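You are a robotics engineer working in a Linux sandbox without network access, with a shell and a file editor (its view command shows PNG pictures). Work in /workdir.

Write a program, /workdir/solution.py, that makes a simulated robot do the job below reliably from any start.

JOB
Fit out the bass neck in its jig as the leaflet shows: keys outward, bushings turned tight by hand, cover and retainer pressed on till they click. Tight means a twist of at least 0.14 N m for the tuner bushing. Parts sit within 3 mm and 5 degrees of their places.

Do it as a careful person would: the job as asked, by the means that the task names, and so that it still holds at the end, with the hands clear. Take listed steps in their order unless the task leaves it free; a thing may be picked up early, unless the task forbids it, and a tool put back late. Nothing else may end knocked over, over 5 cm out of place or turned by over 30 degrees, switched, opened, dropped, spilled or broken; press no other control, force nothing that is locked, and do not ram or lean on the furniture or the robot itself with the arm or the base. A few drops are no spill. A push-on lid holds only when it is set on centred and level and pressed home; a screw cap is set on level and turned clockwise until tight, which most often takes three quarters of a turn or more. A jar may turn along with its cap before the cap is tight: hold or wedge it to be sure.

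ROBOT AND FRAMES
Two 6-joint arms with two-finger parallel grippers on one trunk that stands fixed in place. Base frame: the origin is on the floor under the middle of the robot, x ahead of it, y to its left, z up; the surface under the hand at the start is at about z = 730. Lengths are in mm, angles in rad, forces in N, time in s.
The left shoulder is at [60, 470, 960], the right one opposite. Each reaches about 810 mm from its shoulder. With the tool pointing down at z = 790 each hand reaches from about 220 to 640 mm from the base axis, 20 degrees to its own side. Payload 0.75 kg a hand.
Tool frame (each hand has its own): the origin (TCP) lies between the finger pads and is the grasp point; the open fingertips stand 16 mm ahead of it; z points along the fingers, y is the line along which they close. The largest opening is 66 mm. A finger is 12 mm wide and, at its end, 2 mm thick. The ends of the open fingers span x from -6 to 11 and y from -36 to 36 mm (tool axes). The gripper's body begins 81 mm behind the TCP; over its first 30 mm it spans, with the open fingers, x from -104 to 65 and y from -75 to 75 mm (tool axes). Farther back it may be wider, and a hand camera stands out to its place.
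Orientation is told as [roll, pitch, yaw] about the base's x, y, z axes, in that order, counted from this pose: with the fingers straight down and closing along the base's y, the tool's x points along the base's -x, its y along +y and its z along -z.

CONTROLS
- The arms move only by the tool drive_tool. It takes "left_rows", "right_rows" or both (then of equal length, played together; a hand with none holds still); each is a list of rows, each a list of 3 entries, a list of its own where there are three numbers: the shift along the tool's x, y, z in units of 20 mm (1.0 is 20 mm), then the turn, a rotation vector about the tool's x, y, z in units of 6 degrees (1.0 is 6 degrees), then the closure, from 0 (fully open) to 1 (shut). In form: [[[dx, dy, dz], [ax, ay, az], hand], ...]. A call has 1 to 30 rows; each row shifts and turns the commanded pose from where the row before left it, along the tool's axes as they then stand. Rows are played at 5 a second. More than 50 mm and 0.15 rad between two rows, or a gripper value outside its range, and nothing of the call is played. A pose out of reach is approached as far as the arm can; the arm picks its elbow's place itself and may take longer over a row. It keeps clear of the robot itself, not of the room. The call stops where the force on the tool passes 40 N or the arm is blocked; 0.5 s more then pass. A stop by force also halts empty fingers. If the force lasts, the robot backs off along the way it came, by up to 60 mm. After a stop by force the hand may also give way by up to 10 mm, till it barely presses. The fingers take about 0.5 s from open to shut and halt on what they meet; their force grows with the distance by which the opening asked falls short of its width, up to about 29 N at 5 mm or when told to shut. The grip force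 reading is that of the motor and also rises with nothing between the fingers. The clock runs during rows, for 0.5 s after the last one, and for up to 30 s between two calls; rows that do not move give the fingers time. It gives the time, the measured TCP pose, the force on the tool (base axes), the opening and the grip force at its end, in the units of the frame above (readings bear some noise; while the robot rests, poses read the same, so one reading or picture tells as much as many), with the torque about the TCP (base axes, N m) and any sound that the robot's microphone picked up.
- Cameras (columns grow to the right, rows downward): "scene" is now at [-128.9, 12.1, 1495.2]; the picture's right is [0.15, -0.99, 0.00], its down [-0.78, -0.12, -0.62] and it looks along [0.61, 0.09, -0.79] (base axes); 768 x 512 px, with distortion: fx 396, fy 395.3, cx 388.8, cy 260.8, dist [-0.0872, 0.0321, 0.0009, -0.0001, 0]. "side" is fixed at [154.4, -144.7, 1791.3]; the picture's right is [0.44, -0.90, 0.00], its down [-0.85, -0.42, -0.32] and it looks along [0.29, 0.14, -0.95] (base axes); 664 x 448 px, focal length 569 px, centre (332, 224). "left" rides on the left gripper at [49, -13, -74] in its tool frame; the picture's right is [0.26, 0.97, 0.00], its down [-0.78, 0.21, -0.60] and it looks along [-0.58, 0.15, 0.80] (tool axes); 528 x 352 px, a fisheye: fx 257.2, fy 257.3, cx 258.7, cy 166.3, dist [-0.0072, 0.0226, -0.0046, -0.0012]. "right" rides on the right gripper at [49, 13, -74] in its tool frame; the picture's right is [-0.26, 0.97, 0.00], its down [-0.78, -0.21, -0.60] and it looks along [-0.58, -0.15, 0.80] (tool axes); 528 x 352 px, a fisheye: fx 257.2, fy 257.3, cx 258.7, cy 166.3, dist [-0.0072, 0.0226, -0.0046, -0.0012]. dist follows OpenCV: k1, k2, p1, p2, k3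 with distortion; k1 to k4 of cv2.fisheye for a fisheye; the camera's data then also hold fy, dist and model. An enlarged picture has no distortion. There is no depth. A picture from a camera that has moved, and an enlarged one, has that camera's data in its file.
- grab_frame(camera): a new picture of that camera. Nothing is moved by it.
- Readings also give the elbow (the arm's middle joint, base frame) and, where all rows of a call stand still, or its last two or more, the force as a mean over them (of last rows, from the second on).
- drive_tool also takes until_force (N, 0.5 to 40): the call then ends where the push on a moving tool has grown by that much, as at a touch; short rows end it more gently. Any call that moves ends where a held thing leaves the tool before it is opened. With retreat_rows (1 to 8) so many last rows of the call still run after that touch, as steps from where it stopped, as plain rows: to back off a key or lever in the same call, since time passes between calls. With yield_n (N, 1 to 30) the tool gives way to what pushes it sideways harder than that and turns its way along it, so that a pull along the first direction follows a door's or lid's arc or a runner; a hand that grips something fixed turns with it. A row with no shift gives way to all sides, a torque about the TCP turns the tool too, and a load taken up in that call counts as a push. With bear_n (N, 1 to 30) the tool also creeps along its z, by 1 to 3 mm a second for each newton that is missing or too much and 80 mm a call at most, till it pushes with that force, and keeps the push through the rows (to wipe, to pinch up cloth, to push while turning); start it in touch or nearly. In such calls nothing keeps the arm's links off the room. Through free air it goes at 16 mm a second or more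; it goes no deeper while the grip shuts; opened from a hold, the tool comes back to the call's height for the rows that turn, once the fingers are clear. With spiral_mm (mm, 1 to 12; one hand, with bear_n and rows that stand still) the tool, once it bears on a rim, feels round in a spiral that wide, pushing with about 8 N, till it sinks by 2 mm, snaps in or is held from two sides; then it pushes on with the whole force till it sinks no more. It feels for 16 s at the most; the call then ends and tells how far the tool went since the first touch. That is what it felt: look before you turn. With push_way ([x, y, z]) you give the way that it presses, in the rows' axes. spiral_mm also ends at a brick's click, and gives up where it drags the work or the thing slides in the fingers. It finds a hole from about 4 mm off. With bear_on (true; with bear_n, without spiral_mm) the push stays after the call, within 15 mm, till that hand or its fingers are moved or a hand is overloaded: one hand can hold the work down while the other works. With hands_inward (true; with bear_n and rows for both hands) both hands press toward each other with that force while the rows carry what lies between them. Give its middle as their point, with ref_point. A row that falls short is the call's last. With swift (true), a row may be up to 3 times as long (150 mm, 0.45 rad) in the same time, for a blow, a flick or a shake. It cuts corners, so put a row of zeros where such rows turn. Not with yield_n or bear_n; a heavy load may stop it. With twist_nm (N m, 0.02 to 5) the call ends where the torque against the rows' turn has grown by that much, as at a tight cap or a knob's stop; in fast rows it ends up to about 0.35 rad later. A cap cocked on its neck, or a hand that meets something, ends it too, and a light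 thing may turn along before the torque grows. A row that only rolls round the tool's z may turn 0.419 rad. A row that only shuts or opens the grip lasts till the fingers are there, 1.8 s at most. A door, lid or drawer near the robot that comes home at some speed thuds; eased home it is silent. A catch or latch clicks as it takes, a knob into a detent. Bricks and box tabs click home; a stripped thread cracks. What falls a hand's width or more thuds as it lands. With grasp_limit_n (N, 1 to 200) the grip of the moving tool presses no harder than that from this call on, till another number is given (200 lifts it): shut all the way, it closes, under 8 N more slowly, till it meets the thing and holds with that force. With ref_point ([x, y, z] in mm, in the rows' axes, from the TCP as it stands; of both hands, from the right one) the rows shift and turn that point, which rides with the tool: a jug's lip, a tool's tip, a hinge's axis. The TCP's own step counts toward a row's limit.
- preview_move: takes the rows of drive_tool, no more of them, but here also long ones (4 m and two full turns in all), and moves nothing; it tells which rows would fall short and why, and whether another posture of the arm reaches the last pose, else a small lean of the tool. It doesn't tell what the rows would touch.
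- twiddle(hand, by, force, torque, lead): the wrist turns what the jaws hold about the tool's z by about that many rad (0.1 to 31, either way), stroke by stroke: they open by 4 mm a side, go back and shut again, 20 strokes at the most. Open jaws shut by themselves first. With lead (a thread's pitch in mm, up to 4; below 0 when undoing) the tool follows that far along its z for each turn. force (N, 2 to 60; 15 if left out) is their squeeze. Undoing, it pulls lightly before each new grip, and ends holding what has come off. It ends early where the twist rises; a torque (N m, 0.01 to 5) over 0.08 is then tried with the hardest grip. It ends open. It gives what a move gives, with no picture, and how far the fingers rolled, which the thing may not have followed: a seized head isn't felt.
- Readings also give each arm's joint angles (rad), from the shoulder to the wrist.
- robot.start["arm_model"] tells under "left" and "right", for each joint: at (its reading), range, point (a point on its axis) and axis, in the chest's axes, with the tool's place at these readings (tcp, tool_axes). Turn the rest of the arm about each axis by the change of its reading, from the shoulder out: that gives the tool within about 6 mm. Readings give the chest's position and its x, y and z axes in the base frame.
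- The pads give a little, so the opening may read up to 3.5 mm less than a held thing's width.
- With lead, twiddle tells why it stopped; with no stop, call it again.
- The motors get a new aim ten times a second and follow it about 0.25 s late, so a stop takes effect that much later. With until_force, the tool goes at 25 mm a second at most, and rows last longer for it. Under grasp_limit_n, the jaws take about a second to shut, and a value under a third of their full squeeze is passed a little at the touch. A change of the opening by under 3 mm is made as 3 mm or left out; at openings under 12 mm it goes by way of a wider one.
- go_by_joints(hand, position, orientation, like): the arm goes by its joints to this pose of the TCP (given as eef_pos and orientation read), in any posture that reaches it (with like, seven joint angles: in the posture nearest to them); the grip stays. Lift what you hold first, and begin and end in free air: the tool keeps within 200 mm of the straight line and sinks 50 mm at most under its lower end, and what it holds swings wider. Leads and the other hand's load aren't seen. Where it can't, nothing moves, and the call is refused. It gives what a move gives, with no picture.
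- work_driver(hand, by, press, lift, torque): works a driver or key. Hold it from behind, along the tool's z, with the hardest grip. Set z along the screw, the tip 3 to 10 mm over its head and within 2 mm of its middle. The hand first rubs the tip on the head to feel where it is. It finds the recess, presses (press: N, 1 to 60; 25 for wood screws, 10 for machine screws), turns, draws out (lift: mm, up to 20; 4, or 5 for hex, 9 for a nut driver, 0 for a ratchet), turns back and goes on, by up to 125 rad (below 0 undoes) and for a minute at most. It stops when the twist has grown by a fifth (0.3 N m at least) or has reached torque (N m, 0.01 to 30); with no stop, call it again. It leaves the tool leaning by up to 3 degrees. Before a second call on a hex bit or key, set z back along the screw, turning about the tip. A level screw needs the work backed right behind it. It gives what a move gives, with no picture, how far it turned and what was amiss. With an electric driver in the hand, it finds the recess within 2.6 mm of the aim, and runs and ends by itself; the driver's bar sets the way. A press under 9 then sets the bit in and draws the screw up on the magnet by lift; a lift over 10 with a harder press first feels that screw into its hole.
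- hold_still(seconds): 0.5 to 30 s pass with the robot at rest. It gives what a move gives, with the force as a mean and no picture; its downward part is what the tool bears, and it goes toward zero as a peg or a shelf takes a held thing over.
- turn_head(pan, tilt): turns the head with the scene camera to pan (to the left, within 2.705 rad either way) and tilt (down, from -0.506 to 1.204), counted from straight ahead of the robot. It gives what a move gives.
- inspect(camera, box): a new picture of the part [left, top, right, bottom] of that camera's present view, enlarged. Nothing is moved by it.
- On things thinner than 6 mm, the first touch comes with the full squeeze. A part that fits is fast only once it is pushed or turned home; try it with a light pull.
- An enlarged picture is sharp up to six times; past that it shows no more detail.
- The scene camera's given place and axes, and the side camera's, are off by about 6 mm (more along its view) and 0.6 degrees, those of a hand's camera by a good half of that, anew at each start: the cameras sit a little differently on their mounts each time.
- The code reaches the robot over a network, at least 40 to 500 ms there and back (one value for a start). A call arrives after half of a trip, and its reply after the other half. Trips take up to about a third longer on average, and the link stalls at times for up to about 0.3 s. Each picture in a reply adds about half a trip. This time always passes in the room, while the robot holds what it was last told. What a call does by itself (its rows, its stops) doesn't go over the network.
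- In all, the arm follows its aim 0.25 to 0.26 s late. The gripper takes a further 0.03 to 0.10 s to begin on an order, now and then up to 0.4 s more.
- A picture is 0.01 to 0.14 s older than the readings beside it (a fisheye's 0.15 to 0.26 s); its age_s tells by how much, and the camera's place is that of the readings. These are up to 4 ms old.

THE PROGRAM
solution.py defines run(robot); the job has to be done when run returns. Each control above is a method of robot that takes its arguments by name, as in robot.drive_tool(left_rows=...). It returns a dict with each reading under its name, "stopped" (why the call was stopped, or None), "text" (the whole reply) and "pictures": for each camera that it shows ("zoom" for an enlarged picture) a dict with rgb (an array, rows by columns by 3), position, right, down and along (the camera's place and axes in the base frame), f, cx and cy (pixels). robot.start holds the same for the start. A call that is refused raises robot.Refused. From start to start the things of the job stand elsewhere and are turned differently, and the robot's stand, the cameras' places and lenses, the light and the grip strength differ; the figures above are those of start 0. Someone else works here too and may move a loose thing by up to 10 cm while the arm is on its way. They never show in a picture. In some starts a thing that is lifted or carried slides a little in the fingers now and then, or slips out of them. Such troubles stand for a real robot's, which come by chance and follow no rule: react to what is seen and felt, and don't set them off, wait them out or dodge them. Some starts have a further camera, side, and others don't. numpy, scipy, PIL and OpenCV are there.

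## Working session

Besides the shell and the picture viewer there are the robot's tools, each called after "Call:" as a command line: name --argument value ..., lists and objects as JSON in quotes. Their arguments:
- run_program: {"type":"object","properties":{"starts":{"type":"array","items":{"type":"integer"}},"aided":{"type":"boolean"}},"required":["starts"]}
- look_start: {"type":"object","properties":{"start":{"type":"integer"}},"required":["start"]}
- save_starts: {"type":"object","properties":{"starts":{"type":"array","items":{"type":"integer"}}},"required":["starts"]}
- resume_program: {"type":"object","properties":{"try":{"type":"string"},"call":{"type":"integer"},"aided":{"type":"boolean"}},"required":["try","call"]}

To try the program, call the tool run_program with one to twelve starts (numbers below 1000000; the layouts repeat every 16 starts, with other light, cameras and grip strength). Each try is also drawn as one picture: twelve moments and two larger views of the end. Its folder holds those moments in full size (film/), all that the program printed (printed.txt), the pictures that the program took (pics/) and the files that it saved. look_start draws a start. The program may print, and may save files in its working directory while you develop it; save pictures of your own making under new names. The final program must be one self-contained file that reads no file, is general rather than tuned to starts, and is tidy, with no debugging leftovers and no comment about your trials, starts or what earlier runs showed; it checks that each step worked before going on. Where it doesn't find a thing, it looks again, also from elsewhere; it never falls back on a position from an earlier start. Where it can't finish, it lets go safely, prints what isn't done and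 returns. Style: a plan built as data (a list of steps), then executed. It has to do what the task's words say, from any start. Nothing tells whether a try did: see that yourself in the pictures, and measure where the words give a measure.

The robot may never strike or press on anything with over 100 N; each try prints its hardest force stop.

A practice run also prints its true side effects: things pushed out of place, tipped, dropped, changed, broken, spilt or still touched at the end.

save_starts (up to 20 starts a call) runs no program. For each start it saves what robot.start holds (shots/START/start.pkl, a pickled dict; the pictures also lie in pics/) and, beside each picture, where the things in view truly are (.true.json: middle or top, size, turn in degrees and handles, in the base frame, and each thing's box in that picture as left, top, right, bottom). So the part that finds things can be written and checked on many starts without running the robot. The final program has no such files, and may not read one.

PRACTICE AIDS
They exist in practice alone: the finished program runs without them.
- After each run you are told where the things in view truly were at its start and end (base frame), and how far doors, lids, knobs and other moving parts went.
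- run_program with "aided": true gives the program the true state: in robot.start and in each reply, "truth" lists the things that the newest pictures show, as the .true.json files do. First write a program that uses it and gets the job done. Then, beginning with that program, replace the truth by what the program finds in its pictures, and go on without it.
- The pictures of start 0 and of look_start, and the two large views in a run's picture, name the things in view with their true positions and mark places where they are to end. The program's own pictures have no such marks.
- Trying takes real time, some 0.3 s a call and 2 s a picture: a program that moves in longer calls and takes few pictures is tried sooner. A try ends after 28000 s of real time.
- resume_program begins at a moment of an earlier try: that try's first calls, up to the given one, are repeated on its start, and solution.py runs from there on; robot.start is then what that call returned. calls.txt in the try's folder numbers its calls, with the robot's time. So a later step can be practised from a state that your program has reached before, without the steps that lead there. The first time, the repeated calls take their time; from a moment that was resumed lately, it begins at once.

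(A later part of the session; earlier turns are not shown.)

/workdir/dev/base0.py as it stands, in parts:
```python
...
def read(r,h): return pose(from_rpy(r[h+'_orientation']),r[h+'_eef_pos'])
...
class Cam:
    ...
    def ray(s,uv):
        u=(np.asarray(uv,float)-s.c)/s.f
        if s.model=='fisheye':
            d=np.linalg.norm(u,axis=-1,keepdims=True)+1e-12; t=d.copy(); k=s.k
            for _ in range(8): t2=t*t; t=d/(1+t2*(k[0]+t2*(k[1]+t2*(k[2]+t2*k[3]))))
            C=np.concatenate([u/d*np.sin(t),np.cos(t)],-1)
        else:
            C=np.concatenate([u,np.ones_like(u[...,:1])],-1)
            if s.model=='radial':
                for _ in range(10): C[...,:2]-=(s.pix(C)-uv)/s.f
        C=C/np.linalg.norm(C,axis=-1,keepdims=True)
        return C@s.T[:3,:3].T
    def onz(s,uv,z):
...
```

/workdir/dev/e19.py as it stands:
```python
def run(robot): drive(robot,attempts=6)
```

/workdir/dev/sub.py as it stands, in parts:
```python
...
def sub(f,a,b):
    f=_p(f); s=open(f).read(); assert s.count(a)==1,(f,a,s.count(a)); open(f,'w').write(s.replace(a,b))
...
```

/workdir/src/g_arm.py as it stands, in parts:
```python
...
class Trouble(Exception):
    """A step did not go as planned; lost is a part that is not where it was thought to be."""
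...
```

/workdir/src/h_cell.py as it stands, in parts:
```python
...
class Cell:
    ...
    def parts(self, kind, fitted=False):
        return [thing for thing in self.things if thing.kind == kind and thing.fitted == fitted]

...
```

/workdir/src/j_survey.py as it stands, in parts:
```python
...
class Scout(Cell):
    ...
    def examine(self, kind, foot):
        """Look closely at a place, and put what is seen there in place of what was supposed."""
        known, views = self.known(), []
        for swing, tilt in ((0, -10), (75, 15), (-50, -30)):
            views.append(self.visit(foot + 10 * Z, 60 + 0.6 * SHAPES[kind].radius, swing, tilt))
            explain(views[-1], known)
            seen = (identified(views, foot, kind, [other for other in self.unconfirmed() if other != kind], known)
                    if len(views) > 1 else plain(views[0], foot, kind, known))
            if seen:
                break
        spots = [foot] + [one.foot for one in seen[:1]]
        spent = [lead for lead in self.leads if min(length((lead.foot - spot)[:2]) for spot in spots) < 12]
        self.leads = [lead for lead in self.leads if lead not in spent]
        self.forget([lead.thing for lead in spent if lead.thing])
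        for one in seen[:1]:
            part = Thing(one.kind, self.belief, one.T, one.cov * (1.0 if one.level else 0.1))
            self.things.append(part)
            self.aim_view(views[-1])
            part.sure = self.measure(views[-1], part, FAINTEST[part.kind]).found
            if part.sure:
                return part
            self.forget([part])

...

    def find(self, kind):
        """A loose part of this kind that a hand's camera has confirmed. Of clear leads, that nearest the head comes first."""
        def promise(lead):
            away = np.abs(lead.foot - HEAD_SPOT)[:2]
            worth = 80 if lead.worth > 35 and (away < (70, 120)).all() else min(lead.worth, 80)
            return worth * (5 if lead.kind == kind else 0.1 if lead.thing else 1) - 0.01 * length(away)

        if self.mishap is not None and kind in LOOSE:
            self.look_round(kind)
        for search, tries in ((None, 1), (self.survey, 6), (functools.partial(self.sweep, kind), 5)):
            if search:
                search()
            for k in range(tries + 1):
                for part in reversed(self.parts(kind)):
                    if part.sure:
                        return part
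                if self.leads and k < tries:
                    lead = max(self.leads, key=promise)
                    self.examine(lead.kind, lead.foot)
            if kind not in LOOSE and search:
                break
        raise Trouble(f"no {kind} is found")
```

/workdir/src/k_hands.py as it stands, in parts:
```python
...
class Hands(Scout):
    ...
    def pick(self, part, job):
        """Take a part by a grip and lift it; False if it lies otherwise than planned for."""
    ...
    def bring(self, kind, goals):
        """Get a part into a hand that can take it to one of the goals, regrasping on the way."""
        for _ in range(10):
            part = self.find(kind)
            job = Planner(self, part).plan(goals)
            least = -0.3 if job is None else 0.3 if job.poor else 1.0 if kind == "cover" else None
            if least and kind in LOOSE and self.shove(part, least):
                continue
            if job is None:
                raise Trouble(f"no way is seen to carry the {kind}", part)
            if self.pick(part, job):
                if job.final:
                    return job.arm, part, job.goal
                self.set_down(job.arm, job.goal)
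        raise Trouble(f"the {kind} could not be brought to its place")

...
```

```bash
cd /workdir; cat dev/sub.py; python3 - <<'E'
exec(open('/workdir/dev/sub.py').read())
sub('j_survey','''    def find(self, kind):
        """A loose part of this kind that a hand's camera has confirmed. Of clear leads, that nearest the head comes first."""''','''    def find(self, kind, but=()):
        """A loose part of this kind that a hand's camera has confirmed. Of clear leads, that nearest the head comes first."""''')
sub('j_survey','''                    if part.sure:
                        return part
                if self.leads''','''                    if part.sure and part not in but:
                        return part
                if self.leads''')
sub('k_hands','''        for _ in range(10):
            part = self.find(kind)
''','''        put_off = []
        for _ in range(12):
            part = self.find(kind, put_off)
''')
sub('k_hands','''            if job is None:
                raise Trouble(f"no way is seen to carry the {kind}", part)
            if self.pick(part, job):''','''            if job is None:
                put_off.append(part)
                if len(put_off) == len(self.parts(kind)):
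                    raise Trouble(f"no way is seen to carry the {kind}", part)
            elif self.pick(part, job):''')
E
grep -n "put_off" src/*.py; dev/mk dev/e19.py
```

```text
def _p(f): return '/workdir/'+(f if '.' in f else f'src/{f}.py')
def sub(f,a,b):
    f=_p(f); s=open(f).read(); assert s.count(a)==1,(f,a,s.count(a)); open(f,'w').write(s.replace(a,b))
def cut(f,a,b,new):
    """replace from marker a up to (not including) marker b (None = end)"""
    f=_p(f); s=open(f).read(); assert s.count(a)==1,(f,a,s.count(a)); i=s.index(a); j=len(s) if b is None else s.index(b,i+1); open(f,'w').write(s[:i]+new+s[j:])
src/k_hands.py:120:        put_off = []
src/k_hands.py:122:            part = self.find(kind, put_off)
src/k_hands.py:128:                put_off.append(part)
src/k_hands.py:129:                if len(put_off) == len(self.parts(kind)):
```

Call:
run_program --starts '[432,435,436,437,438,439,440,441,444,445,446,447]'

```text
start 432: the program ran to its end; ended at 2863 s after 1152 calls; force stops 0; side effects: none; picture: runs/061_start432/film.png
truly, at the start (base frame, mm): bass neck middle [394.0, 95.0, 753.0], turned -90.0 degrees; bass tuner middle [655.0, 357.0, 766.0], turned 12.0 degrees; tuner washer middle [466.0, 325.0, 749.0], turned -90.0 degrees; bass tuner middle [715.0, 378.0, 766.0], turned 179.0 degrees; tuner washer middle [466.0, 269.0, 749.0], turned -90.0 degrees; bass tuner middle [640.0, 266.0, 766.0], turned -90.0 degrees; tuner washer middle [466.0, 213.0, 749.0], turned -90.0 degrees; bass tuner middle [640.0, 204.0, 766.0], turned -90.0 degrees; tuner washer middle [466.0, 157.0, 749.0], turned -90.0 degrees; bass tuner middle [734.0, 161.0, 766.0], turned -28.0 degrees; tuner washer middle [466.0, 101.0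, 749.0], turned -90.0 degrees; bone nut middle [413.0, -348.0, 744.0], turned -146.0 degrees; tuner bushing middle [484.0, -267.0, 748.0], turned 60.0 degrees; tuner bushing middle [523.0, -368.0, 748.0], turned -17.0 degrees; tuner bushing middle [578.0, -268.0, 748.0], turned 41.0 degrees; tuner bushing middle [605.0, -406.0, 738.0], turned -160.0 degrees
truly, at the end (base frame, mm): bass neck middle [540.0, 95.0, 780.0], turned -90.0 degrees; bass tuner middle [495.0, -188.0, 778.0], turned 88.0 degrees; tuner washer middle [563.0, -105.0, 783.0], turned -148.0 degrees; bass tuner middle [495.0, -135.0, 778.0], turned 87.0 degrees; tuner washer middle [563.0, -157.0, 783.0], turned -120.0 degrees; bass tuner middle [585.0, -113.0, 778.0], turned -92.0 degrees; tuner washer middle [563.0, -209.0, 783.0], turned 175.0 degrees; bass tuner middle [585.0, -165.0, 778.0], turned -92.0 degrees; tuner washer middle [517.0, -143.0, 783.0], turned -124.0 degrees; bass tuner middle [584.0, -217.0, 778.0], turned -91.0 degrees; tuner washer middle [517.0, -195.0, 783.0], turned -150.0 degrees; bone nut middle [539.0, -28.0, 793.0], turned -90.0 degrees; tuner bushing middle [517.0, -143.0, 782.0], turned 34.0 degrees; tuner bushing middle [563.0, -209.0, 782.0], turned -31.0 degrees; tuner bushing middle [517.0, -195.0, 782.0], turned -40.0 degrees; tuner bushing middle [563.0, -157.0, 782.0], turned 152.0 degrees
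Could not set tuner 4 in its pocket, key outward: a tuner is not where it was seen.
!!   at call 214
Could not put washer 4 on its post: stopped in row 6 (right hand): the held thing left the tool; the commanded pose is now the measured one.
!!   at call 511
== done 19:1106 20:1144 21:1150 t 2863.3 cpu 423

start 435: the program ran to its end; ended at 2427 s after 879 calls; force stops 0; side effects: none; picture: runs/061_start435/film.png
truly, at the start (base frame, mm): bass neck middle [294.0, 145.0, 753.0], turned -90.0 degrees; bass tuner middle [530.0, 496.0, 768.0], turned 172.0 degrees; tuner washer middle [366.0, 375.0, 749.0], turned -90.0 degrees; bass tuner middle [540.0, 378.0, 766.0], turned -90.0 degrees; tuner washer middle [366.0, 319.0, 749.0], turned -90.0 degrees; bass tuner middle [615.0, 473.0, 766.0], turned 24.0 degrees; tuner washer middle [366.0, 263.0, 749.0], turned -90.0 degrees; bass tuner middle [540.0, 254.0, 766.0], turned -90.0 degrees; tuner washer middle [366.0, 207.0, 749.0], turned -90.0 degrees; bass tuner middle [620.0, 291.0, 766.0], turned 9.0 degrees; tuner washer middle [366.0, 151.0, 749.0], turned -90.0 degrees; bone nut middle [376.0, -229.0, 744.0], turned -114.0 degrees; tuner bushing middle [364.0, -181.0, 748.0], turned -142.0 degrees; tuner bushing middle [434.0, -342.0, 748.0], turned -132.0 degrees; tuner bushing middle [453.0, -273.0, 748.0], turned -109.0 degrees; tuner bushing middle [481.0, -330.0, 748.0], turned 78.0 degrees
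truly, at the end (base frame, mm): bass neck middle [440.0, 145.0, 780.0], turned -90.0 degrees; bass tuner middle [395.0, -137.0, 778.0], turned 87.0 degrees; tuner washer middle [462.0, -159.0, 783.0], turned -47.0 degrees; bass tuner middle [395.0, -86.0, 778.0], turned 88.0 degrees; tuner washer middle [416.0, -145.0, 783.0], turned 142.0 degrees; bass tuner middle [483.0, -167.0, 778.0], turned -91.0 degrees; tuner washer middle [462.0, -107.0, 783.0], turned 162.0 degrees; bass tuner middle [484.0, -63.0, 778.0], turned -91.0 degrees; tuner washer middle [416.0, -93.0, 783.0], turned 152.0 degrees; bass tuner middle [483.0, -115.0, 778.0], turned -90.0 degrees; tuner washer middle [462.0, -55.0, 783.0], turned 176.0 degrees; bone nut middle [439.0, 22.0, 793.0], turned 90.0 degrees; tuner bushing middle [462.0, -159.0, 782.0], turned 162.0 degrees; tuner bushing middle [462.0, -55.0, 782.0], turned 64.0 degrees; tuner bushing middle [416.0, -93.0, 782.0], turned -52.0 degrees; tuner bushing middle [462.0, -108.0, 782.0], turned 31.0 degrees
== done 19:832 20:871 21:877 t 2427.2 cpu 313

start 436: the program ran to its end; ended at 2860 s after 1167 calls; force stops 0; side effects: none; picture: runs/061_start436/film.png
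truly, at the start (base frame, mm): bass neck middle [444.0, 95.0, 753.0], turned -90.0 degrees; bass tuner middle [690.0, 390.0, 766.0], turned -90.0 degrees; tuner washer middle [516.0, 325.0, 749.0], turned -90.0 degrees; bass tuner middle [690.0, 328.0, 766.0], turned -90.0 degrees; tuner washer middle [516.0, 269.0, 749.0], turned -90.0 degrees; bass tuner middle [690.0, 266.0, 766.0], turned -90.0 degrees; tuner washer middle [516.0, 213.0, 749.0], turned -90.0 degrees; bass tuner middle [708.0, 141.0, 766.0], turned 133.0 degrees; tuner washer middle [516.0, 157.0, 749.0], turned -90.0 degrees; bass tuner middle [775.0, 313.0, 766.0], turned -152.0 degrees; tuner washer middle [516.0, 101.0, 749.0], turned -90.0 degrees; bone nut middle [412.0, -385.0, 744.0], turned 50.0 degrees; tuner bushing middle [552.0, -262.0, 748.0], turned 85.0 degrees; tuner bushing middle [575.0, -360.0, 748.0], turned 145.0 degrees; tuner bushing middle [597.0, -297.0, 748.0], turned -90.0 degrees; tuner bushing middle [639.0, -313.0, 748.0], turned 105.0 degrees
truly, at the end (base frame, mm): bass neck middle [589.0, 95.0, 780.0], turned -90.0 degrees; bass tuner middle [634.0, -112.0, 778.0], turned -90.0 degrees; tuner washer middle [613.0, -105.0, 783.0], turned -151.0 degrees; bass tuner middle [634.0, -164.0, 778.0], turned -91.0 degrees; tuner washer middle [613.0, -157.0, 783.0], turned -92.0 degrees; bass tuner middle [634.0, -217.0, 778.0], turned -91.0 degrees; tuner washer middle [613.0, -209.0, 783.0], turned -129.0 degrees; bass tuner middle [545.0, -135.0, 778.0], turned 87.0 degrees; tuner washer middle [566.0, -143.0, 783.0], turned -91.0 degrees; bass tuner middle [545.0, -188.0, 778.0], turned 87.0 degrees; tuner washer middle [566.0, -196.0, 783.0], turned -150.0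 degrees; bone nut middle [589.0, -28.0, 793.0], turned -90.0 degrees; tuner bushing middle [567.0, -196.0, 782.0], turned 32.0 degrees; tuner bushing middle [613.0, -157.0, 782.0], turned -176.0 degrees; tuner bushing middle [566.0, -143.0, 782.0], turned -154.0 degrees; tuner bushing middle [613.0, -209.0, 782.0], turned 19.0 degrees
Could not set tuner 1 in its pocket, key outward: stopped in row 6 (right hand): the held thing left the tool; the commanded pose is now the measured one.
!!   at call 96
Could not put washer 3 on its post: stopped in row 1 (right hand): the held thing left the tool; the commanded pose is now the measured one.
!!   at call 496
Could not put washer 5 on its post: stopped in row 12 (right hand): the held thing left the tool; the commanded pose is now the measured one.
!!   at call 615
== done 19:1122 20:1159 21:1165 t 2859.9 cpu 461

start 437: the program ran to its end; ended at 2502 s after 1015 calls; force stops 0; side effects: none; picture: runs/061_start437/film.png
truly, at the start (base frame, mm): bass neck middle [344.0, 45.0, 753.0], turned -90.0 degrees; bass tuner middle [626.0, 381.0, 766.0], turned 45.0 degrees; tuner washer middle [416.0, 275.0, 749.0], turned -90.0 degrees; bass tuner middle [590.0, 278.0, 766.0], turned -90.0 degrees; tuner washer middle [416.0, 219.0, 749.0], turned -90.0 degrees; bass tuner middle [590.0, 216.0, 766.0], turned -90.0 degrees; tuner washer middle [416.0, 163.0, 749.0], turned -90.0 degrees; bass tuner middle [590.0, 154.0, 766.0], turned -90.0 degrees; tuner washer middle [416.0, 107.0, 749.0], turned -90.0 degrees; bass tuner middle [590.0, 92.0, 766.0], turned -90.0 degrees; tuner washer middle [416.0, 51.0, 749.0], turned -90.0 degrees; bone nut middle [358.0, -315.0, 744.0], turned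 92.0 degrees; tuner bushing middle [405.0, -327.0, 748.0], turned -4.0 degrees; tuner bushing middle [453.0, -403.0, 748.0], turned -90.0 degrees; tuner bushing middle [504.0, -376.0, 748.0], turned 120.0 degrees; tuner bushing middle [541.0, -403.0, 748.0], turned -90.0 degrees
truly, at the end (base frame, mm): bass neck middle [490.0, 45.0, 780.0], turned -90.0 degrees; bass tuner middle [445.0, -186.0, 778.0], turned 87.0 degrees; tuner washer middle [513.0, -155.0, 783.0], turned 174.0 degrees; bass tuner middle [534.0, -163.0, 778.0], turned -92.0 degrees; tuner washer middle [512.0, -259.0, 783.0], turned -110.0 degrees; bass tuner middle [445.0, -238.0, 778.0], turned 87.0 degrees; tuner washer middle [466.0, -245.0, 783.0], turned -70.0 degrees; bass tuner middle [534.0, -215.0, 778.0], turned -92.0 degrees; tuner washer middle [513.0, -207.0, 783.0], turned -42.0 degrees; bass tuner middle [534.0, -267.0, 778.0], turned -91.0 degrees; tuner washer middle [466.0, -193.0, 783.0], turned -82.0 degrees; bone nut middle [490.0, -78.0, 793.0], turned -90.0 degrees; tuner bushing middle [466.0, -246.0, 782.0], turned -61.0 degrees; tuner bushing middle [513.0, -207.0, 782.0], turned -116.0 degrees; tuner bushing middle [512.0, -260.0, 782.0], turned 95.0 degrees; tuner bushing middle [513.0, -155.0, 782.0], turned -143.0 degrees
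Could not set tuner 1 in its pocket, key outward: the fingers did not close on the tuner.
!!   at call 74
Could not press the cover on: the cover is not in its hole.
!!   at call 909
Could not press the cover on: the fingers do not get round the cover.
!!   at call 933
== done 19:973 20:1007 21:1013 t 2501.7 cpu 351

start 438: the program ran to its end; ended at 2392 s after 978 calls; force stops 0; side effects: none; picture: runs/061_start438/film.png
truly, at the start (base frame, mm): bass neck middle [344.0, 145.0, 753.0], turned -90.0 degrees; bass tuner middle [662.0, 459.0, 766.0], turned -70.0 degrees; tuner washer middle [416.0, 375.0, 749.0], turned -90.0 degrees; bass tuner middle [590.0, 378.0, 766.0], turned -90.0 degrees; tuner washer middle [416.0, 319.0, 749.0], turned -90.0 degrees; bass tuner middle [690.0, 297.0, 766.0], turned -140.0 degrees; tuner washer middle [416.0, 263.0, 749.0], turned -90.0 degrees; bass tuner middle [590.0, 254.0, 766.0], turned -90.0 degrees; tuner washer middle [416.0, 207.0, 749.0], turned -90.0 degrees; bass tuner middle [590.0, 192.0, 766.0], turned -90.0 degrees; tuner washer middle [416.0, 151.0, 749.0], turned -90.0 degrees; bone nut middle [582.0, -143.0, 744.0], turned 19.0 degrees; tuner bushing middle [409.0, -247.0, 748.0], turned -90.0 degrees; tuner bushing middle [458.0, -341.0, 748.0], turned 127.0 degrees; tuner bushing middle [497.0, -247.0, 748.0], turned -90.0 degrees; tuner bushing middle [520.0, -351.0, 738.0], turned 88.0 degrees
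truly, at the end (base frame, mm): bass neck middle [489.0, 145.0, 780.0], turned -90.0 degrees; bass tuner middle [445.0, -86.0, 778.0], turned 87.0 degrees; tuner washer middle [512.0, -108.0, 783.0], turned 160.0 degrees; bass tuner middle [534.0, -115.0, 778.0], turned -92.0 degrees; tuner washer middle [512.0, -160.0, 783.0], turned 179.0 degrees; bass tuner middle [445.0, -138.0, 778.0], turned 87.0 degrees; tuner washer middle [466.0, -146.0, 783.0], turned -153.0 degrees; bass tuner middle [534.0, -167.0, 778.0], turned -90.0 degrees; tuner washer middle [466.0, -93.0, 783.0], turned 136.0 degrees; bass tuner middle [534.0, -63.0, 778.0], turned -92.0 degrees; tuner washer middle [512.0, -56.0, 783.0], turned -138.0 degrees; bone nut middle [489.0, 22.0, 793.0], turned -90.0 degrees; tuner bushing middle [466.0, -94.0, 782.0], turned 115.0 degrees; tuner bushing middle [513.0, -107.0, 782.0], turned -159.0 degrees; tuner bushing middle [512.0, -160.0, 782.0], turned -142.0 degrees; tuner bushing middle [513.0, -55.0, 782.0], turned 144.0 degrees
Could not set the nut in its slot: a nut is not where it was seen.
!!   at call 851
== done 19:934 20:970 21:976 t 2391.9 cpu 317

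start 439: the program ran to its end; ended at 2477 s after 1024 calls; force stops 0; side effects: none; picture: runs/061_start439/film.png
truly, at the start (base frame, mm): bass neck middle [394.0, 45.0, 753.0], turned -90.0 degrees; bass tuner middle [634.0, 376.0, 766.0], turned 178.0 degrees; tuner washer middle [466.0, 275.0, 749.0], turned -90.0 degrees; bass tuner middle [640.0, 278.0, 766.0], turned -90.0 degrees; tuner washer middle [466.0, 219.0, 749.0], turned -90.0 degrees; bass tuner middle [640.0, 216.0, 766.0], turned -90.0 degrees; tuner washer middle [466.0, 163.0, 749.0], turned -90.0 degrees; bass tuner middle [740.0, 192.0, 766.0], turned -58.0 degrees; tuner washer middle [466.0, 107.0, 749.0], turned -90.0 degrees; bass tuner middle [640.0, 92.0, 766.0], turned -90.0 degrees; tuner washer middle [466.0, 51.0, 749.0], turned -90.0 degrees; bone nut middle [595.0, -348.0, 744.0], turned -36.0 degrees; tuner bushing middle [438.0, -354.0, 748.0], turned -123.0 degrees; tuner bushing middle [472.0, -453.0, 738.0], turned 162.0 degrees; tuner bushing middle [552.0, -366.0, 748.0], turned -104.0 degrees; tuner bushing middle [579.0, -496.0, 738.0], turned -15.0 degrees
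truly, at the end (base frame, mm): bass neck middle [541.0, 45.0, 780.0], turned -90.0 degrees; bass tuner middle [496.0, -185.0, 778.0], turned 88.0 degrees; tuner washer middle [564.0, -155.0, 783.0], turned -149.0 degrees; bass tuner middle [496.0, -237.0, 778.0], turned 87.0 degrees; tuner washer middle [564.0, -207.0, 783.0], turned -91.0 degrees; bass tuner middle [585.0, -215.0, 778.0], turned -92.0 degrees; tuner washer middle [564.0, -259.0, 783.0], turned -31.0 degrees; bass tuner middle [585.0, -163.0, 778.0], turned -93.0 degrees; tuner washer middle [517.0, -193.0, 783.0], turned -155.0 degrees; bass tuner middle [585.0, -267.0, 778.0], turned -91.0 degrees; tuner washer middle [517.0, -245.0, 783.0], turned -168.0 degrees; bone nut middle [540.0, -78.0, 793.0], turned -90.0 degrees; tuner bushing middle [564.0, -259.0, 782.0], turned -123.0 degrees; tuner bushing middle [564.0, -207.0, 782.0], turned -151.0 degrees; tuner bushing middle [517.0, -245.0, 782.0], turned -128.0 degrees; tuner bushing middle [564.0, -155.0, 782.0], turned -27.0 degrees
== done 19:975 20:1016 21:1022 t 2476.6 cpu 360

start 440: the program ran to its end; ended at 2671 s after 1193 calls; force stops 1, the hardest at 40 N; side effects: none; picture: runs/061_start440/film.png
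truly, at the start (base frame, mm): bass neck middle [344.0, 195.0, 753.0], turned -90.0 degrees; bass tuner middle [642.0, 551.0, 764.0], turned -123.0 degrees; tuner washer middle [416.0, 425.0, 749.0], turned -90.0 degrees; bass tuner middle [590.0, 428.0, 766.0], turned -90.0 degrees; tuner washer middle [416.0, 369.0, 749.0], turned -90.0 degrees; bass tuner middle [647.0, 375.0, 766.0], turned 88.0 degrees; tuner washer middle [416.0, 313.0, 749.0], turned -90.0 degrees; bass tuner middle [590.0, 304.0, 766.0], turned -90.0 degrees; tuner washer middle [416.0, 257.0, 749.0], turned -90.0 degrees; bass tuner middle [677.0, 234.0, 766.0], turned -79.0 degrees; tuner washer middle [416.0, 201.0, 749.0], turned -90.0 degrees; bone nut middle [354.0, -303.0, 734.0], turned 92.0 degrees; tuner bushing middle [404.0, -165.0, 748.0], turned -136.0 degrees; tuner bushing middle [418.0, -329.0, 738.0], turned 15.0 degrees; tuner bushing middle [478.0, -189.0, 748.0], turned 52.0 degrees; tuner bushing middle [514.0, -265.0, 748.0], turned 176.0 degrees
truly, at the end (base frame, mm): bass neck middle [489.0, 195.0, 780.0], turned -90.0 degrees; bass tuner middle [445.0, -87.0, 778.0], turned 87.0 degrees; tuner washer middle [513.0, -109.0, 783.0], turned 150.0 degrees; bass tuner middle [535.0, -117.0, 778.0], turned -92.0 degrees; tuner washer middle [467.0, -96.0, 783.0], turned -174.0 degrees; bass tuner middle [445.0, -35.0, 778.0], turned 87.0 degrees; tuner washer middle [513.0, -57.0, 783.0], turned -176.0 degrees; bass tuner middle [534.0, -64.0, 778.0], turned -90.0 degrees; tuner washer middle [511.0, -5.0, 783.0], turned 161.0 degrees; bass tuner middle [534.0, -11.0, 778.0], turned -89.0 degrees; tuner washer middle [467.0, -43.0, 783.0], turned -175.0 degrees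; bone nut middle [354.0, -303.0, 734.0], turned 92.0 degrees; tuner bushing middle [513.0, -109.0, 782.0], turned -145.0 degrees; tuner bushing middle [344.0, 140.0, 749.0], turned 105.0 degrees; tuner bushing middle [467.0, -95.0, 782.0], turned -30.0 degrees; tuner bushing middle [513.0, -57.0, 782.0], turned 120.0 degrees
Could not put washer 5 on its post: a washer is not where it was seen.
!!   at call 383
Could not turn bushing 5 tight: the fingers do not get round the bushing.
!!   at call 868
Could not turn bushing 5 tight: stopped in row 6 (left hand): the force on the tool passed its limit at 40 N (the readings are from after the stop); the commanded pose is now the measured one.
!!   at call 968
Could not turn bushing 5 tight: the fingers do not get round the bushing.
!!   at call 988
Could not turn bushing 5 tight: the fingers do not get round the bushing.
!!   at call 1011
Could not turn bushing 5 tight: the fingers do not get round the bushing.
!!   at call 1123
Could not turn bushing 5 tight: the fingers do not get round the bushing.
!!   at call 1189
!! gave up at step 17 call 1191
== done 14:578 15:657 16:754 t 2670.7 cpu 524

start 441: the program ran to its end; ended at 2858 s after 941 calls; force stops 0; side effects: none; picture: runs/061_start441/film.png
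truly, at the start (base frame, mm): bass neck middle [345.0, -5.0, 753.0], turned -90.0 degrees; bass tuner middle [600.0, 232.0, 766.0], turned -49.0 degrees; tuner washer middle [417.0, 225.0, 749.0], turned -90.0 degrees; bass tuner middle [619.0, 370.0, 759.0], turned 54.0 degrees; tuner washer middle [417.0, 169.0, 749.0], turned -90.0 degrees; bass tuner middle [588.0, 29.0, 766.0], turned -78.0 degrees; tuner washer middle [417.0, 113.0, 749.0], turned -90.0 degrees; bass tuner middle [662.0, 133.0, 766.0], turned 111.0 degrees; tuner washer middle [417.0, 57.0, 749.0], turned -90.0 degrees; bass tuner middle [681.0, 50.0, 766.0], turned -108.0 degrees; tuner washer middle [417.0, 1.0, 749.0], turned -90.0 degrees; bone nut middle [271.0, -372.0, 734.0], turned 1.0 degrees; tuner bushing middle [417.0, -377.0, 748.0], turned -96.0 degrees; tuner bushing middle [461.0, -446.0, 748.0], turned -81.0 degrees; tuner bushing middle [519.0, -399.0, 748.0], turned 166.0 degrees; tuner bushing middle [541.0, -453.0, 748.0], turned -90.0 degrees
truly, at the end (base frame, mm): bass neck middle [489.0, -5.0, 780.0], turned -90.0 degrees; bass tuner middle [445.0, -287.0, 778.0], turned 87.0 degrees; tuner washer middle [465.0, -295.0, 783.0], turned 40.0 degrees; bass tuner middle [534.0, -213.0, 778.0], turned -92.0 degrees; tuner washer middle [466.0, -243.0, 783.0], turned 110.0 degrees; bass tuner middle [534.0, -317.0, 778.0], turned -91.0 degrees; tuner washer middle [513.0, -205.0, 783.0], turned -167.0 degrees; bass tuner middle [445.0, -236.0, 778.0], turned 87.0 degrees; tuner washer middle [513.0, -309.0, 783.0], turned -180.0 degrees; bass tuner middle [534.0, -265.0, 778.0], turned -92.0 degrees; tuner washer middle [513.0, -257.0, 783.0], turned -120.0 degrees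; bone nut middle [488.0, -128.0, 793.0], turned -90.0 degrees; tuner bushing middle [466.0, -295.0, 782.0], turned -141.0 degrees; tuner bushing middle [513.0, -309.0, 782.0], turned -68.0 degrees; tuner bushing middle [466.0, -243.0, 782.0], turned 159.0 degrees; tuner bushing middle [513.0, -257.0, 782.0], turned -79.0 degrees
Could not set tuner 5 in its pocket, key outward: stopped in row 6 (left hand): the held thing left the tool; the commanded pose is now the measured one.
!!   at call 222
== done 19:900 20:933 21:939 t 2857.7 cpu 551

start 444: the program ran to its end; ended at 3657 s after 1629 calls; force stops 0; side effects: none; picture: runs/061_start444/film.png
truly, at the start (base frame, mm): bass neck middle [444.0, 45.0, 753.0], turned -90.0 degrees; bass tuner middle [739.0, 383.0, 766.0], turned -2.0 degrees; tuner washer middle [516.0, 275.0, 749.0], turned -90.0 degrees; bass tuner middle [778.0, 257.0, 766.0], turned -18.0 degrees; tuner washer middle [516.0, 219.0, 749.0], turned -90.0 degrees; bass tuner middle [688.0, 261.0, 766.0], turned 157.0 degrees; tuner washer middle [516.0, 163.0, 749.0], turned -90.0 degrees; bass tuner middle [690.0, 154.0, 766.0], turned -90.0 degrees; tuner washer middle [516.0, 107.0, 749.0], turned -90.0 degrees; bass tuner middle [690.0, 92.0, 766.0], turned -90.0 degrees; tuner washer middle [516.0, 51.0, 749.0], turned -90.0 degrees; bone nut middle [421.0, -376.0, 744.0], turned 90.0 degrees; tuner bushing middle [475.0, -333.0, 748.0], turned 141.0 degrees; tuner bushing middle [581.0, -410.0, 748.0], turned -86.0 degrees; tuner bushing middle [597.0, -347.0, 748.0], turned -90.0 degrees; tuner bushing middle [641.0, -403.0, 748.0], turned -90.0 degrees
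truly, at the end (base frame, mm): bass neck middle [590.0, 45.0, 780.0], turned -90.0 degrees; bass tuner middle [546.0, -239.0, 778.0], turned 90.0 degrees; tuner washer middle [613.0, -155.0, 783.0], turned -152.0 degrees; bass tuner middle [634.0, -162.0, 778.0], turned -90.0 degrees; tuner washer middle [613.0, -207.0, 783.0], turned -95.0 degrees; bass tuner middle [545.0, -185.0, 778.0], turned 87.0 degrees; tuner washer middle [613.0, -259.0, 783.0], turned -157.0 degrees; bass tuner middle [634.0, -214.0, 778.0], turned -91.0 degrees; tuner washer middle [567.0, -193.0, 783.0], turned -152.0 degrees; bass tuner middle [635.0, -266.0, 778.0], turned -91.0 degrees; tuner washer middle [567.0, -245.0, 783.0], turned -162.0 degrees; bone nut middle [590.0, -78.0, 793.0], turned -90.0 degrees; tuner bushing middle [613.0, -155.0, 782.0], turned 27.0 degrees; tuner bushing middle [613.0, -207.0, 782.0], turned -89.0 degrees; tuner bushing middle [567.0, -245.0, 782.0], turned -145.0 degrees; tuner bushing middle [613.0, -259.0, 782.0], turned -150.0 degrees
Could not set tuner 3 in its pocket, key outward: stopped in row 10 (left hand): the held thing left the tool; the commanded pose is now the measured one.
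!!   at call 175
Could not put washer 4 on its post: stopped in row 3 (right hand): the held thing left the tool; the commanded pose is now the measured one.
!!   at call 540
Could not put washer 4 on its post: stopped in row 9 (right hand): the held thing left the tool; the commanded pose is now the measured one.
!!   at call 567
Could not turn bushing 2 tight: a bushing does not pass its washer.
!!   at call 781
Could not turn bushing 5 tight: the fingers do not get round the bushing.
!!   at call 1094
Could not turn bushing 5 tight: the fingers do not get round the bushing.
!!   at call 1155
Could not turn bushing 5 tight: the fingers do not get round the bushing.
!!   at call 1303
Could not turn bushing 5 tight: a bushing is not where it was seen.
!!   at call 1316
== done 19:1587 20:1621 21:1627 t 3656.5 cpu 686

start 445: the program ran to its end; ended at 2463 s after 986 calls; force stops 0; side effects: none; picture: runs/061_start445/film.png
truly, at the start (base frame, mm): bass neck middle [344.0, 145.0, 753.0], turned -90.0 degrees; bass tuner middle [689.0, 411.0, 766.0], turned -48.0 degrees; tuner washer middle [416.0, 375.0, 749.0], turned -90.0 degrees; bass tuner middle [590.0, 378.0, 766.0], turned -90.0 degrees; tuner washer middle [416.0, 319.0, 749.0], turned -90.0 degrees; bass tuner middle [651.0, 521.0, 759.0], turned 17.0 degrees; tuner washer middle [416.0, 263.0, 749.0], turned -90.0 degrees; bass tuner middle [644.0, 296.0, 766.0], turned -157.0 degrees; tuner washer middle [416.0, 207.0, 749.0], turned -90.0 degrees; bass tuner middle [605.0, 206.0, 766.0], turned -13.0 degrees; tuner washer middle [416.0, 151.0, 749.0], turned -90.0 degrees; bone nut middle [288.0, -266.0, 744.0], turned -7.0 degrees; tuner bushing middle [430.0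, -229.0, 748.0], turned 116.0 degrees; tuner bushing middle [453.0, -303.0, 748.0], turned -90.0 degrees; tuner bushing middle [502.0, -228.0, 748.0], turned -10.0 degrees; tuner bushing middle [517.0, -286.0, 748.0], turned -118.0 degrees
truly, at the end (base frame, mm): bass neck middle [489.0, 145.0, 780.0], turned -90.0 degrees; bass tuner middle [534.0, -115.0, 778.0], turned -92.0 degrees; tuner washer middle [513.0, -107.0, 783.0], turned 163.0 degrees; bass tuner middle [534.0, -167.0, 778.0], turned -90.0 degrees; tuner washer middle [513.0, -159.0, 783.0], turned 146.0 degrees; bass tuner middle [445.0, -138.0, 778.0], turned 87.0 degrees; tuner washer middle [466.0, -145.0, 783.0], turned -124.0 degrees; bass tuner middle [445.0, -86.0, 778.0], turned 87.0 degrees; tuner washer middle [467.0, -94.0, 783.0], turned 180.0 degrees; bass tuner middle [534.0, -63.0, 778.0], turned -91.0 degrees; tuner washer middle [512.0, -55.0, 783.0], turned -173.0 degrees; bone nut middle [489.0, 22.0, 793.0], turned -90.0 degrees; tuner bushing middle [466.0, -94.0, 782.0], turned 35.0 degrees; tuner bushing middle [513.0, -55.0, 782.0], turned -170.0 degrees; tuner bushing middle [466.0, -146.0, 782.0], turned -46.0 degrees; tuner bushing middle [513.0, -107.0, 782.0], turned -146.0 degrees
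== done 19:937 20:974 21:984 t 2462.7 cpu 336

start 446: the program ran to its end; ended at 2554 s after 1015 calls; force stops 0; side effects: none; picture: runs/061_start446/film.png
truly, at the start (base frame, mm): bass neck middle [344.0, 195.0, 753.0], turned -90.0 degrees; bass tuner middle [590.0, 490.0, 766.0], turned -90.0 degrees; tuner washer middle [416.0, 425.0, 749.0], turned -90.0 degrees; bass tuner middle [590.0, 428.0, 766.0], turned -90.0 degrees; tuner washer middle [416.0, 369.0, 749.0], turned -90.0 degrees; bass tuner middle [679.0, 437.0, 766.0], turned -130.0 degrees; tuner washer middle [416.0, 313.0, 749.0], turned -90.0 degrees; bass tuner middle [675.0, 343.0, 766.0], turned -57.0 degrees; tuner washer middle [416.0, 257.0, 749.0], turned -90.0 degrees; bass tuner middle [590.0, 242.0, 766.0], turned -90.0 degrees; tuner washer middle [416.0, 201.0, 749.0], turned -90.0 degrees; bone nut middle [271.0, -191.0, 734.0], turned 169.0 degrees; tuner bushing middle [388.0, -209.0, 748.0], turned -43.0 degrees; tuner bushing middle [446.0, -291.0, 748.0], turned -173.0 degrees; tuner bushing middle [497.0, -197.0, 748.0], turned -90.0 degrees; tuner bushing middle [543.0, -304.0, 738.0], turned -105.0 degrees
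truly, at the end (base frame, mm): bass neck middle [490.0, 195.0, 780.0], turned -90.0 degrees; bass tuner middle [446.0, -88.0, 778.0], turned 89.0 degrees; tuner washer middle [513.0, -109.0, 783.0], turned 119.0 degrees; bass tuner middle [446.0, -36.0, 778.0], turned 89.0 degrees; tuner washer middle [467.0, -95.0, 783.0], turned 140.0 degrees; bass tuner middle [535.0, -116.0, 778.0], turned -91.0 degrees; tuner washer middle [513.0, -57.0, 783.0], turned 151.0 degrees; bass tuner middle [535.0, -64.0, 778.0], turned -91.0 degrees; tuner washer middle [513.0, -5.0, 783.0], turned 162.0 degrees; bass tuner middle [535.0, -12.0, 778.0], turned -92.0 degrees; tuner washer middle [467.0, -43.0, 783.0], turned -179.0 degrees; bone nut middle [489.0, 73.0, 793.0], turned 90.0 degrees; tuner bushing middle [467.0, -43.0, 782.0], turned 16.0 degrees; tuner bushing middle [513.0, -57.0, 782.0], turned -100.0 degrees; tuner bushing middle [514.0, -109.0, 782.0], turned -149.0 degrees; tuner bushing middle [513.0, -5.0, 782.0], turned 179.0 degrees
== done 19:970 20:1005 21:1013 t 2553.4 cpu 352

start 447: the program ran to its end; ended at 2315 s after 961 calls; force stops 0; side effects: none; picture: runs/061_start447/film.png
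truly, at the start (base frame, mm): bass neck middle [294.0, 195.0, 753.0], turned -90.0 degrees; bass tuner middle [536.0, 504.0, 766.0], turned 36.0 degrees; tuner washer middle [366.0, 425.0, 749.0], turned -90.0 degrees; bass tuner middle [540.0, 428.0, 766.0], turned -90.0 degrees; tuner washer middle [366.0, 369.0, 749.0], turned -90.0 degrees; bass tuner middle [582.0, 314.0, 766.0], turned 87.0 degrees; tuner washer middle [366.0, 313.0, 749.0], turned -90.0 degrees; bass tuner middle [630.0, 463.0, 766.0], turned -113.0 degrees; tuner washer middle [366.0, 257.0, 749.0], turned -90.0 degrees; bass tuner middle [582.0, 241.0, 766.0], turned -26.0 degrees; tuner washer middle [366.0, 201.0, 749.0], turned -90.0 degrees; bone nut middle [245.0, -202.0, 744.0], turned 52.0 degrees; tuner bushing middle [378.0, -171.0, 748.0], turned -4.0 degrees; tuner bushing middle [408.0, -233.0, 748.0], turned -111.0 degrees; tuner bushing middle [447.0, -197.0, 748.0], turned -90.0 degrees; tuner bushing middle [462.0, -290.0, 748.0], turned 164.0 degrees
truly, at the end (base frame, mm): bass neck middle [439.0, 195.0, 780.0], turned -90.0 degrees; bass tuner middle [484.0, -117.0, 778.0], turned -92.0 degrees; tuner washer middle [462.0, -109.0, 783.0], turned 150.0 degrees; bass tuner middle [484.0, -65.0, 778.0], turned -91.0 degrees; tuner washer middle [416.0, -95.0, 783.0], turned 157.0 degrees; bass tuner middle [395.0, -36.0, 778.0], turned 88.0 degrees; tuner washer middle [462.0, -57.0, 783.0], turned 164.0 degrees; bass tuner middle [395.0, -88.0, 778.0], turned 87.0 degrees; tuner washer middle [416.0, -44.0, 783.0], turned 141.0 degrees; bass tuner middle [484.0, -12.0, 778.0], turned -91.0 degrees; tuner washer middle [462.0, -5.0, 783.0], turned 156.0 degrees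; bone nut middle [437.0, 72.0, 793.0], turned -90.0 degrees; tuner bushing middle [416.0, -96.0, 782.0], turned -59.0 degrees; tuner bushing middle [462.0, -57.0, 782.0], turned -46.0 degrees; tuner bushing middle [463.0, -109.0, 782.0], turned -142.0 degrees; tuner bushing middle [462.0, -5.0, 782.0], turned 69.0 degrees
Could not turn bushing 3 tight: a bushing does not pass its washer.
!!   at call 561
Could not set the nut in its slot: the nut does not sit right.
!!   at call 825
== done 19:913 20:951 21:959 t 2315.2 cpu 302
```

```bash
cd /workdir; cp -r src backup/src_061; dev/lf 061_start440 754 1000 200
```

```text
[754] look r neck:0.87/381 tuner:0.72/491 bushing:0.71/571 d[0.05 -0.07 -4.86 | 0.1 0.1 19.5]
#### step 17 turn bushing 5 tight call 754 t 1715.7
[763] examine bushing [133. -6. 0.] -> [] ['neck:0.91/1064'] calls 9
[791] t=1765.9 survey
tuner
washer
bushing 50*@(69,-521,0) 50@(132,-4,0) 50@(131,79,0)
nut 165*@(10,-498,-10)
cover 144*@(-30,-466,-0) 50@(133,-139,0) 50@(129,216,0) 19@(109,-236,16) 14@(86,-228,-0)
retainer 67*@(65,-450,0)
[797] examine bushing [132. -4. 0.] -> [] ['neck:0.90/1103'] calls 6
[801] examine bushing [69. -521. 0.] -> 'bushing',([74.1,-524.3,7.6]),([-0.,-0.,-1.]),60)] ['bushing:0.67/335'] calls 4
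[801] t=1824.7 plan bushing right final=False from [74. -524. 8.] to [-6. -294. 11.] tilt 50 -40 st [478,498] w=18.9 d=2.0 poor=False
[803] look r kit:0.80/602 bushing:0.72/645
[806] look r kit:0.71/469 bushing:0.68/626
[807] push [0.05 0.49 0.33] F [-2.4 -0.7 0.6] w 39.0 Mz -0.03
[808] grip 0 -> 17.9 30.2
[810] look r bushing:0.65/540
[812] look r bushing:0.55/533
[814] grip 27 -> 27.0 0.0
[817] examine bushing [-1. -301. 0.] -> 'bushing',([15.3,-310.2,9.7]),([-0. ,1. ,-0.02]),-137)] ['bushing:0.43/210'] calls 2
[817] t=1859.6 plan bushing right final=False from [15. -310. 10.] to [-4. -292. 11.] tilt -36 -20 st [389,436] w=18.9 d=2.0 poor=False
[819] look r bushing:0.44/336
[821] look r bushing:0.41/369
[822] push [-1.72 -0.81 2.89] F [-2.9 -2.5 1.5] w 26.0 Mz 0.00
[824] look r bushing:0.43/376
[828] push [-0.3 0.45 4.21] F [-1.3 -2.1 2.6] w 26.0 Mz -0.01
[830] look r bushing:0.41/370
[832] push [-0.66 1.46 4.55] F [-1.5 -2. 1.8] w 26.0 Mz -0.02
[833] grip 0 -> 18.1 30.6
[835] look r kit:0.73/537 bushing:0.40/382
[838] look r bushing:0.50/568 d[0.71 -0.65 4.18 | -6.0 -3.0 0.0]
[840] grip 27 -> 27.0 0.0
[845] examine bushing [1. -298. 0.] -> 'bushing',([12.4,-313.1,10.]),([-0.,1.,0.]),-150)] ['bushing:0.43/329'] calls 4
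[845] t=1916.3 plan bushing left final=True from [12. -313. 10.] to [169. -200. 34.] tilt -41 60 st [548,514] w=18.9 d=2.0 poor=False
[850] look l kit:0.80/230 bushing:0.47/502 d[-0.50 -0.16 -0.13 | 0.0 -0.1 -2.9]
[852] look l bushing:0.55/505
[853] push [-5.59 -2.39 3.66] F [-4.2 0.5 8.3] w 25.5 Mz -0.06
[855] look l kit:0.91/217 bushing:0.49/443
[858] push [-4.98 -3.16 4.69] F [-6.3 4.6 9.5] w 26.0 Mz -0.01
[860] look l bushing:0.56/501
[862] push [-7.47 -4.26 4.35] F [-7.7 5.6 9.4] w 25.7 Mz -0.07
[864] look l kit:0.94/202 bushing:0.53/458
[867] push [-7.86 -4.36 4.9] F [-7.3 7.1 11.2] w 25.4 Mz -0.03
Could not turn bushing 5 tight: the fingers do not get round the bushing.
!! at call 868
[869] grip 38 -> 38.0 0.0
#### step 17 turn bushing 5 tight call 870 t 1981.3
[870] t=1981.3 plan bushing right final=False from [12. -313. 10.] to [-2. -252. 11.] tilt -5 -30 st [454,431] w=21.5 d=3.5 poor=False
[875] look r bushing:0.46/564
[878] look r bushing:0.52/683
[879] push [0.45 0.26 -0.91] F [2.6 1.6 -1.2] w 42.0 Mz -0.03
[880] grip 0 -> 20.8 30.7
[882] look r bushing:0.58/674
[884] look r bushing:0.65/683
[886] grip 30 -> 29.4 0.0
[891] examine bushing [0. -257. 0.] -> 'bushing',([2.8,-247.5,10.]),([0. ,1. ,0.01]),17)] ['bushing:0.51/281'] calls 4
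[891] t=2030.0 plan bushing right final=False from [3. -247. 10.] to [-4. -292. 11.] tilt -31 -5 st [435,468] w=18.9 d=2.0 poor=False
[893] look r bushing:0.53/542 d[0.86 -0.20 0.17 | 0.1 0.0 -1.2]
[896] look r bushing:0.57/597
[897] push [0.72 -0.85 2.79] F [-1.9 -2.1 0.3] w 33.8 Mz -0.00
[899] look r bushing:0.57/586
[901] push [-0.76 0.56 4.15] F [-2.2 -3.7 1.6] w 33.8 Mz -0.01
[903] look r bushing:0.53/610
[906] push [-0.52 0.73 4.04] F [-1.4 -3.4 1.1] w 33.8 Mz 0.03
[907] grip 0 -> 17.9 30.9
[909] look r kit:0.79/237 bushing:0.65/622 d[-0.01 0.81 -0.21 | 0.0 0.1 -0.0]
[911] look r bushing:0.56/631
[913] grip 27 -> 27.0 0.2
[918] examine bushing [-1. -300. 0.] -> 'bushing',([-2. ,-290.6,9.8]),([-0. ,1. ,-0.01]),32)] ['bushing:0.53/411'] calls 4
[918] t=2083.5 plan bushing right final=False from [-2. -291. 10.] to [-2. -252. 11.] tilt -5 -30 st [469,431] w=21.5 d=3.5 poor=False
[920] look r bushing:0.52/569
[923] look r bushing:0.55/665
[924] push [0.03 0.85 2.29] F [-0.9 -0.2 -0.4] w 42.0 Mz 0.02
[925] grip 0 -> 20.8 31.4
[927] look r bushing:0.69/670
[929] look r bushing:0.65/669
[931] grip 30 -> 29.6 0.1
[936] examine bushing [-1. -260. 0.] -> 'bushing',([-8.2,-253.3,10.]),([-0.01,1. ,0.01]),14)] ['bushing:0.54/439'] calls 4
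[936] t=2122.3 plan bushing left final=False from [-8. -253. 10.] to [2. 68. 11.] tilt 35 20 st [523,340] w=18.9 d=2.0 poor=False
[940] look l kit:0.84/355 bushing:0.67/502
[943] look l kit:0.79/292 bushing:0.66/569
[944] push [-1.88 -0.66 1.95] F [-1.2 3.9 -0.1] w 26.0 Mz -0.05
[945] grip 0 -> 17.9 31.6
[947] look l kit:0.79/335 bushing:0.73/498
[949] look l bushing:0.75/500
[951] grip 27 -> 27.0 0.1
[956] examine bushing [1. 58. 0.] -> 'bushing',([-2.3,68.7,9.7]),([0. ,1. ,0.03]),-16)] ['bushing:0.62/296'] calls 4
[956] t=2173.0 plan bushing left final=True from [-2. 69. 10.] to [169. -200. 34.] tilt -40 60 st [342,514] w=18.9 d=2.0 poor=False
[958] look l kit:0.79/209 bushing:0.54/464 d[-0.28 0.17 -0.05 | 0.0 0.0 1.8]
[961] look l kit:0.76/204 bushing:0.56/503
[962] push [-4.46 2.26 3.69] F [-11.4 9.3 14.3] w 26.3 Mz -0.18
[964] look l kit:0.78/213 bushing:0.55/499
Could not turn bushing 5 tight: stopped in row 6 (left hand): the force on the tool passed its limit at 40 N (the readings are from after the stop); the commanded pose is
!! at call 968
[969] grip 38 -> 37.1 0.2
#### step 17 turn bushing 5 tight call 970 t 2209.2
[970] t=2209.2 plan bushing left final=False from [-3. 69. 10.] to [-0. 109. 11.] tilt -31 -10 st [470,364] w=18.9 d=2.0 poor=False
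[973] look l bushing:0.56/434
[975] look l bushing:0.57/483
[976] push [1.67 -1.14 2.65] F [3.1 -0.8 7.1] w 33.1 Mz 0.04
[978] look l bushing:0.58/485
[980] push [2.88 -0.69 3.77] F [3. -1.3 7.4] w 33.0 Mz -0.03
[982] look l bushing:0.60/484
[984] push [3.11 -0.8 4.16] F [5.4 -2.8 7.4] w 33.3 Mz -0.02
[986] look l bushing:0.57/485
[987] push [4.14 -0.57 4.16] F [1.7 -1.7 9.7] w 33.1 Mz -0.02
Could not turn bushing 5 tight: the fingers do not get round the bushing.
!! at call 988
[989] grip 40 -> 40.0 0.0
#### step 17 turn bushing 5 tight call 990 t 2246.6
[990] t=2246.6 plan bushing left final=False from [-3. 69. 10.] to [9. -100. 11.] tilt 31 10 st [467,447] w=18.9 d=2.0 poor=False
[992] look l bushing:0.58/598
[995] look l bushing:0.61/652
[996] push [1.64 -1.07 2.61] F [2.4 -2.5 4.8] w 33.4 Mz -0.03
[998] look l bushing:0.59/646
[1000] push [2.92 -1.73 3.4] F [2.9 -1.4 7.6] w 33.1 Mz -0.02
```

```bash
cd /workdir; dev/ov 061_start440 819,821,824,830,835,852,855,860,896,899,903,909 4 420
```

```text
[819, 821, 824, 830, 835, 852, 855, 860, 896, 899, 903, 909]
```

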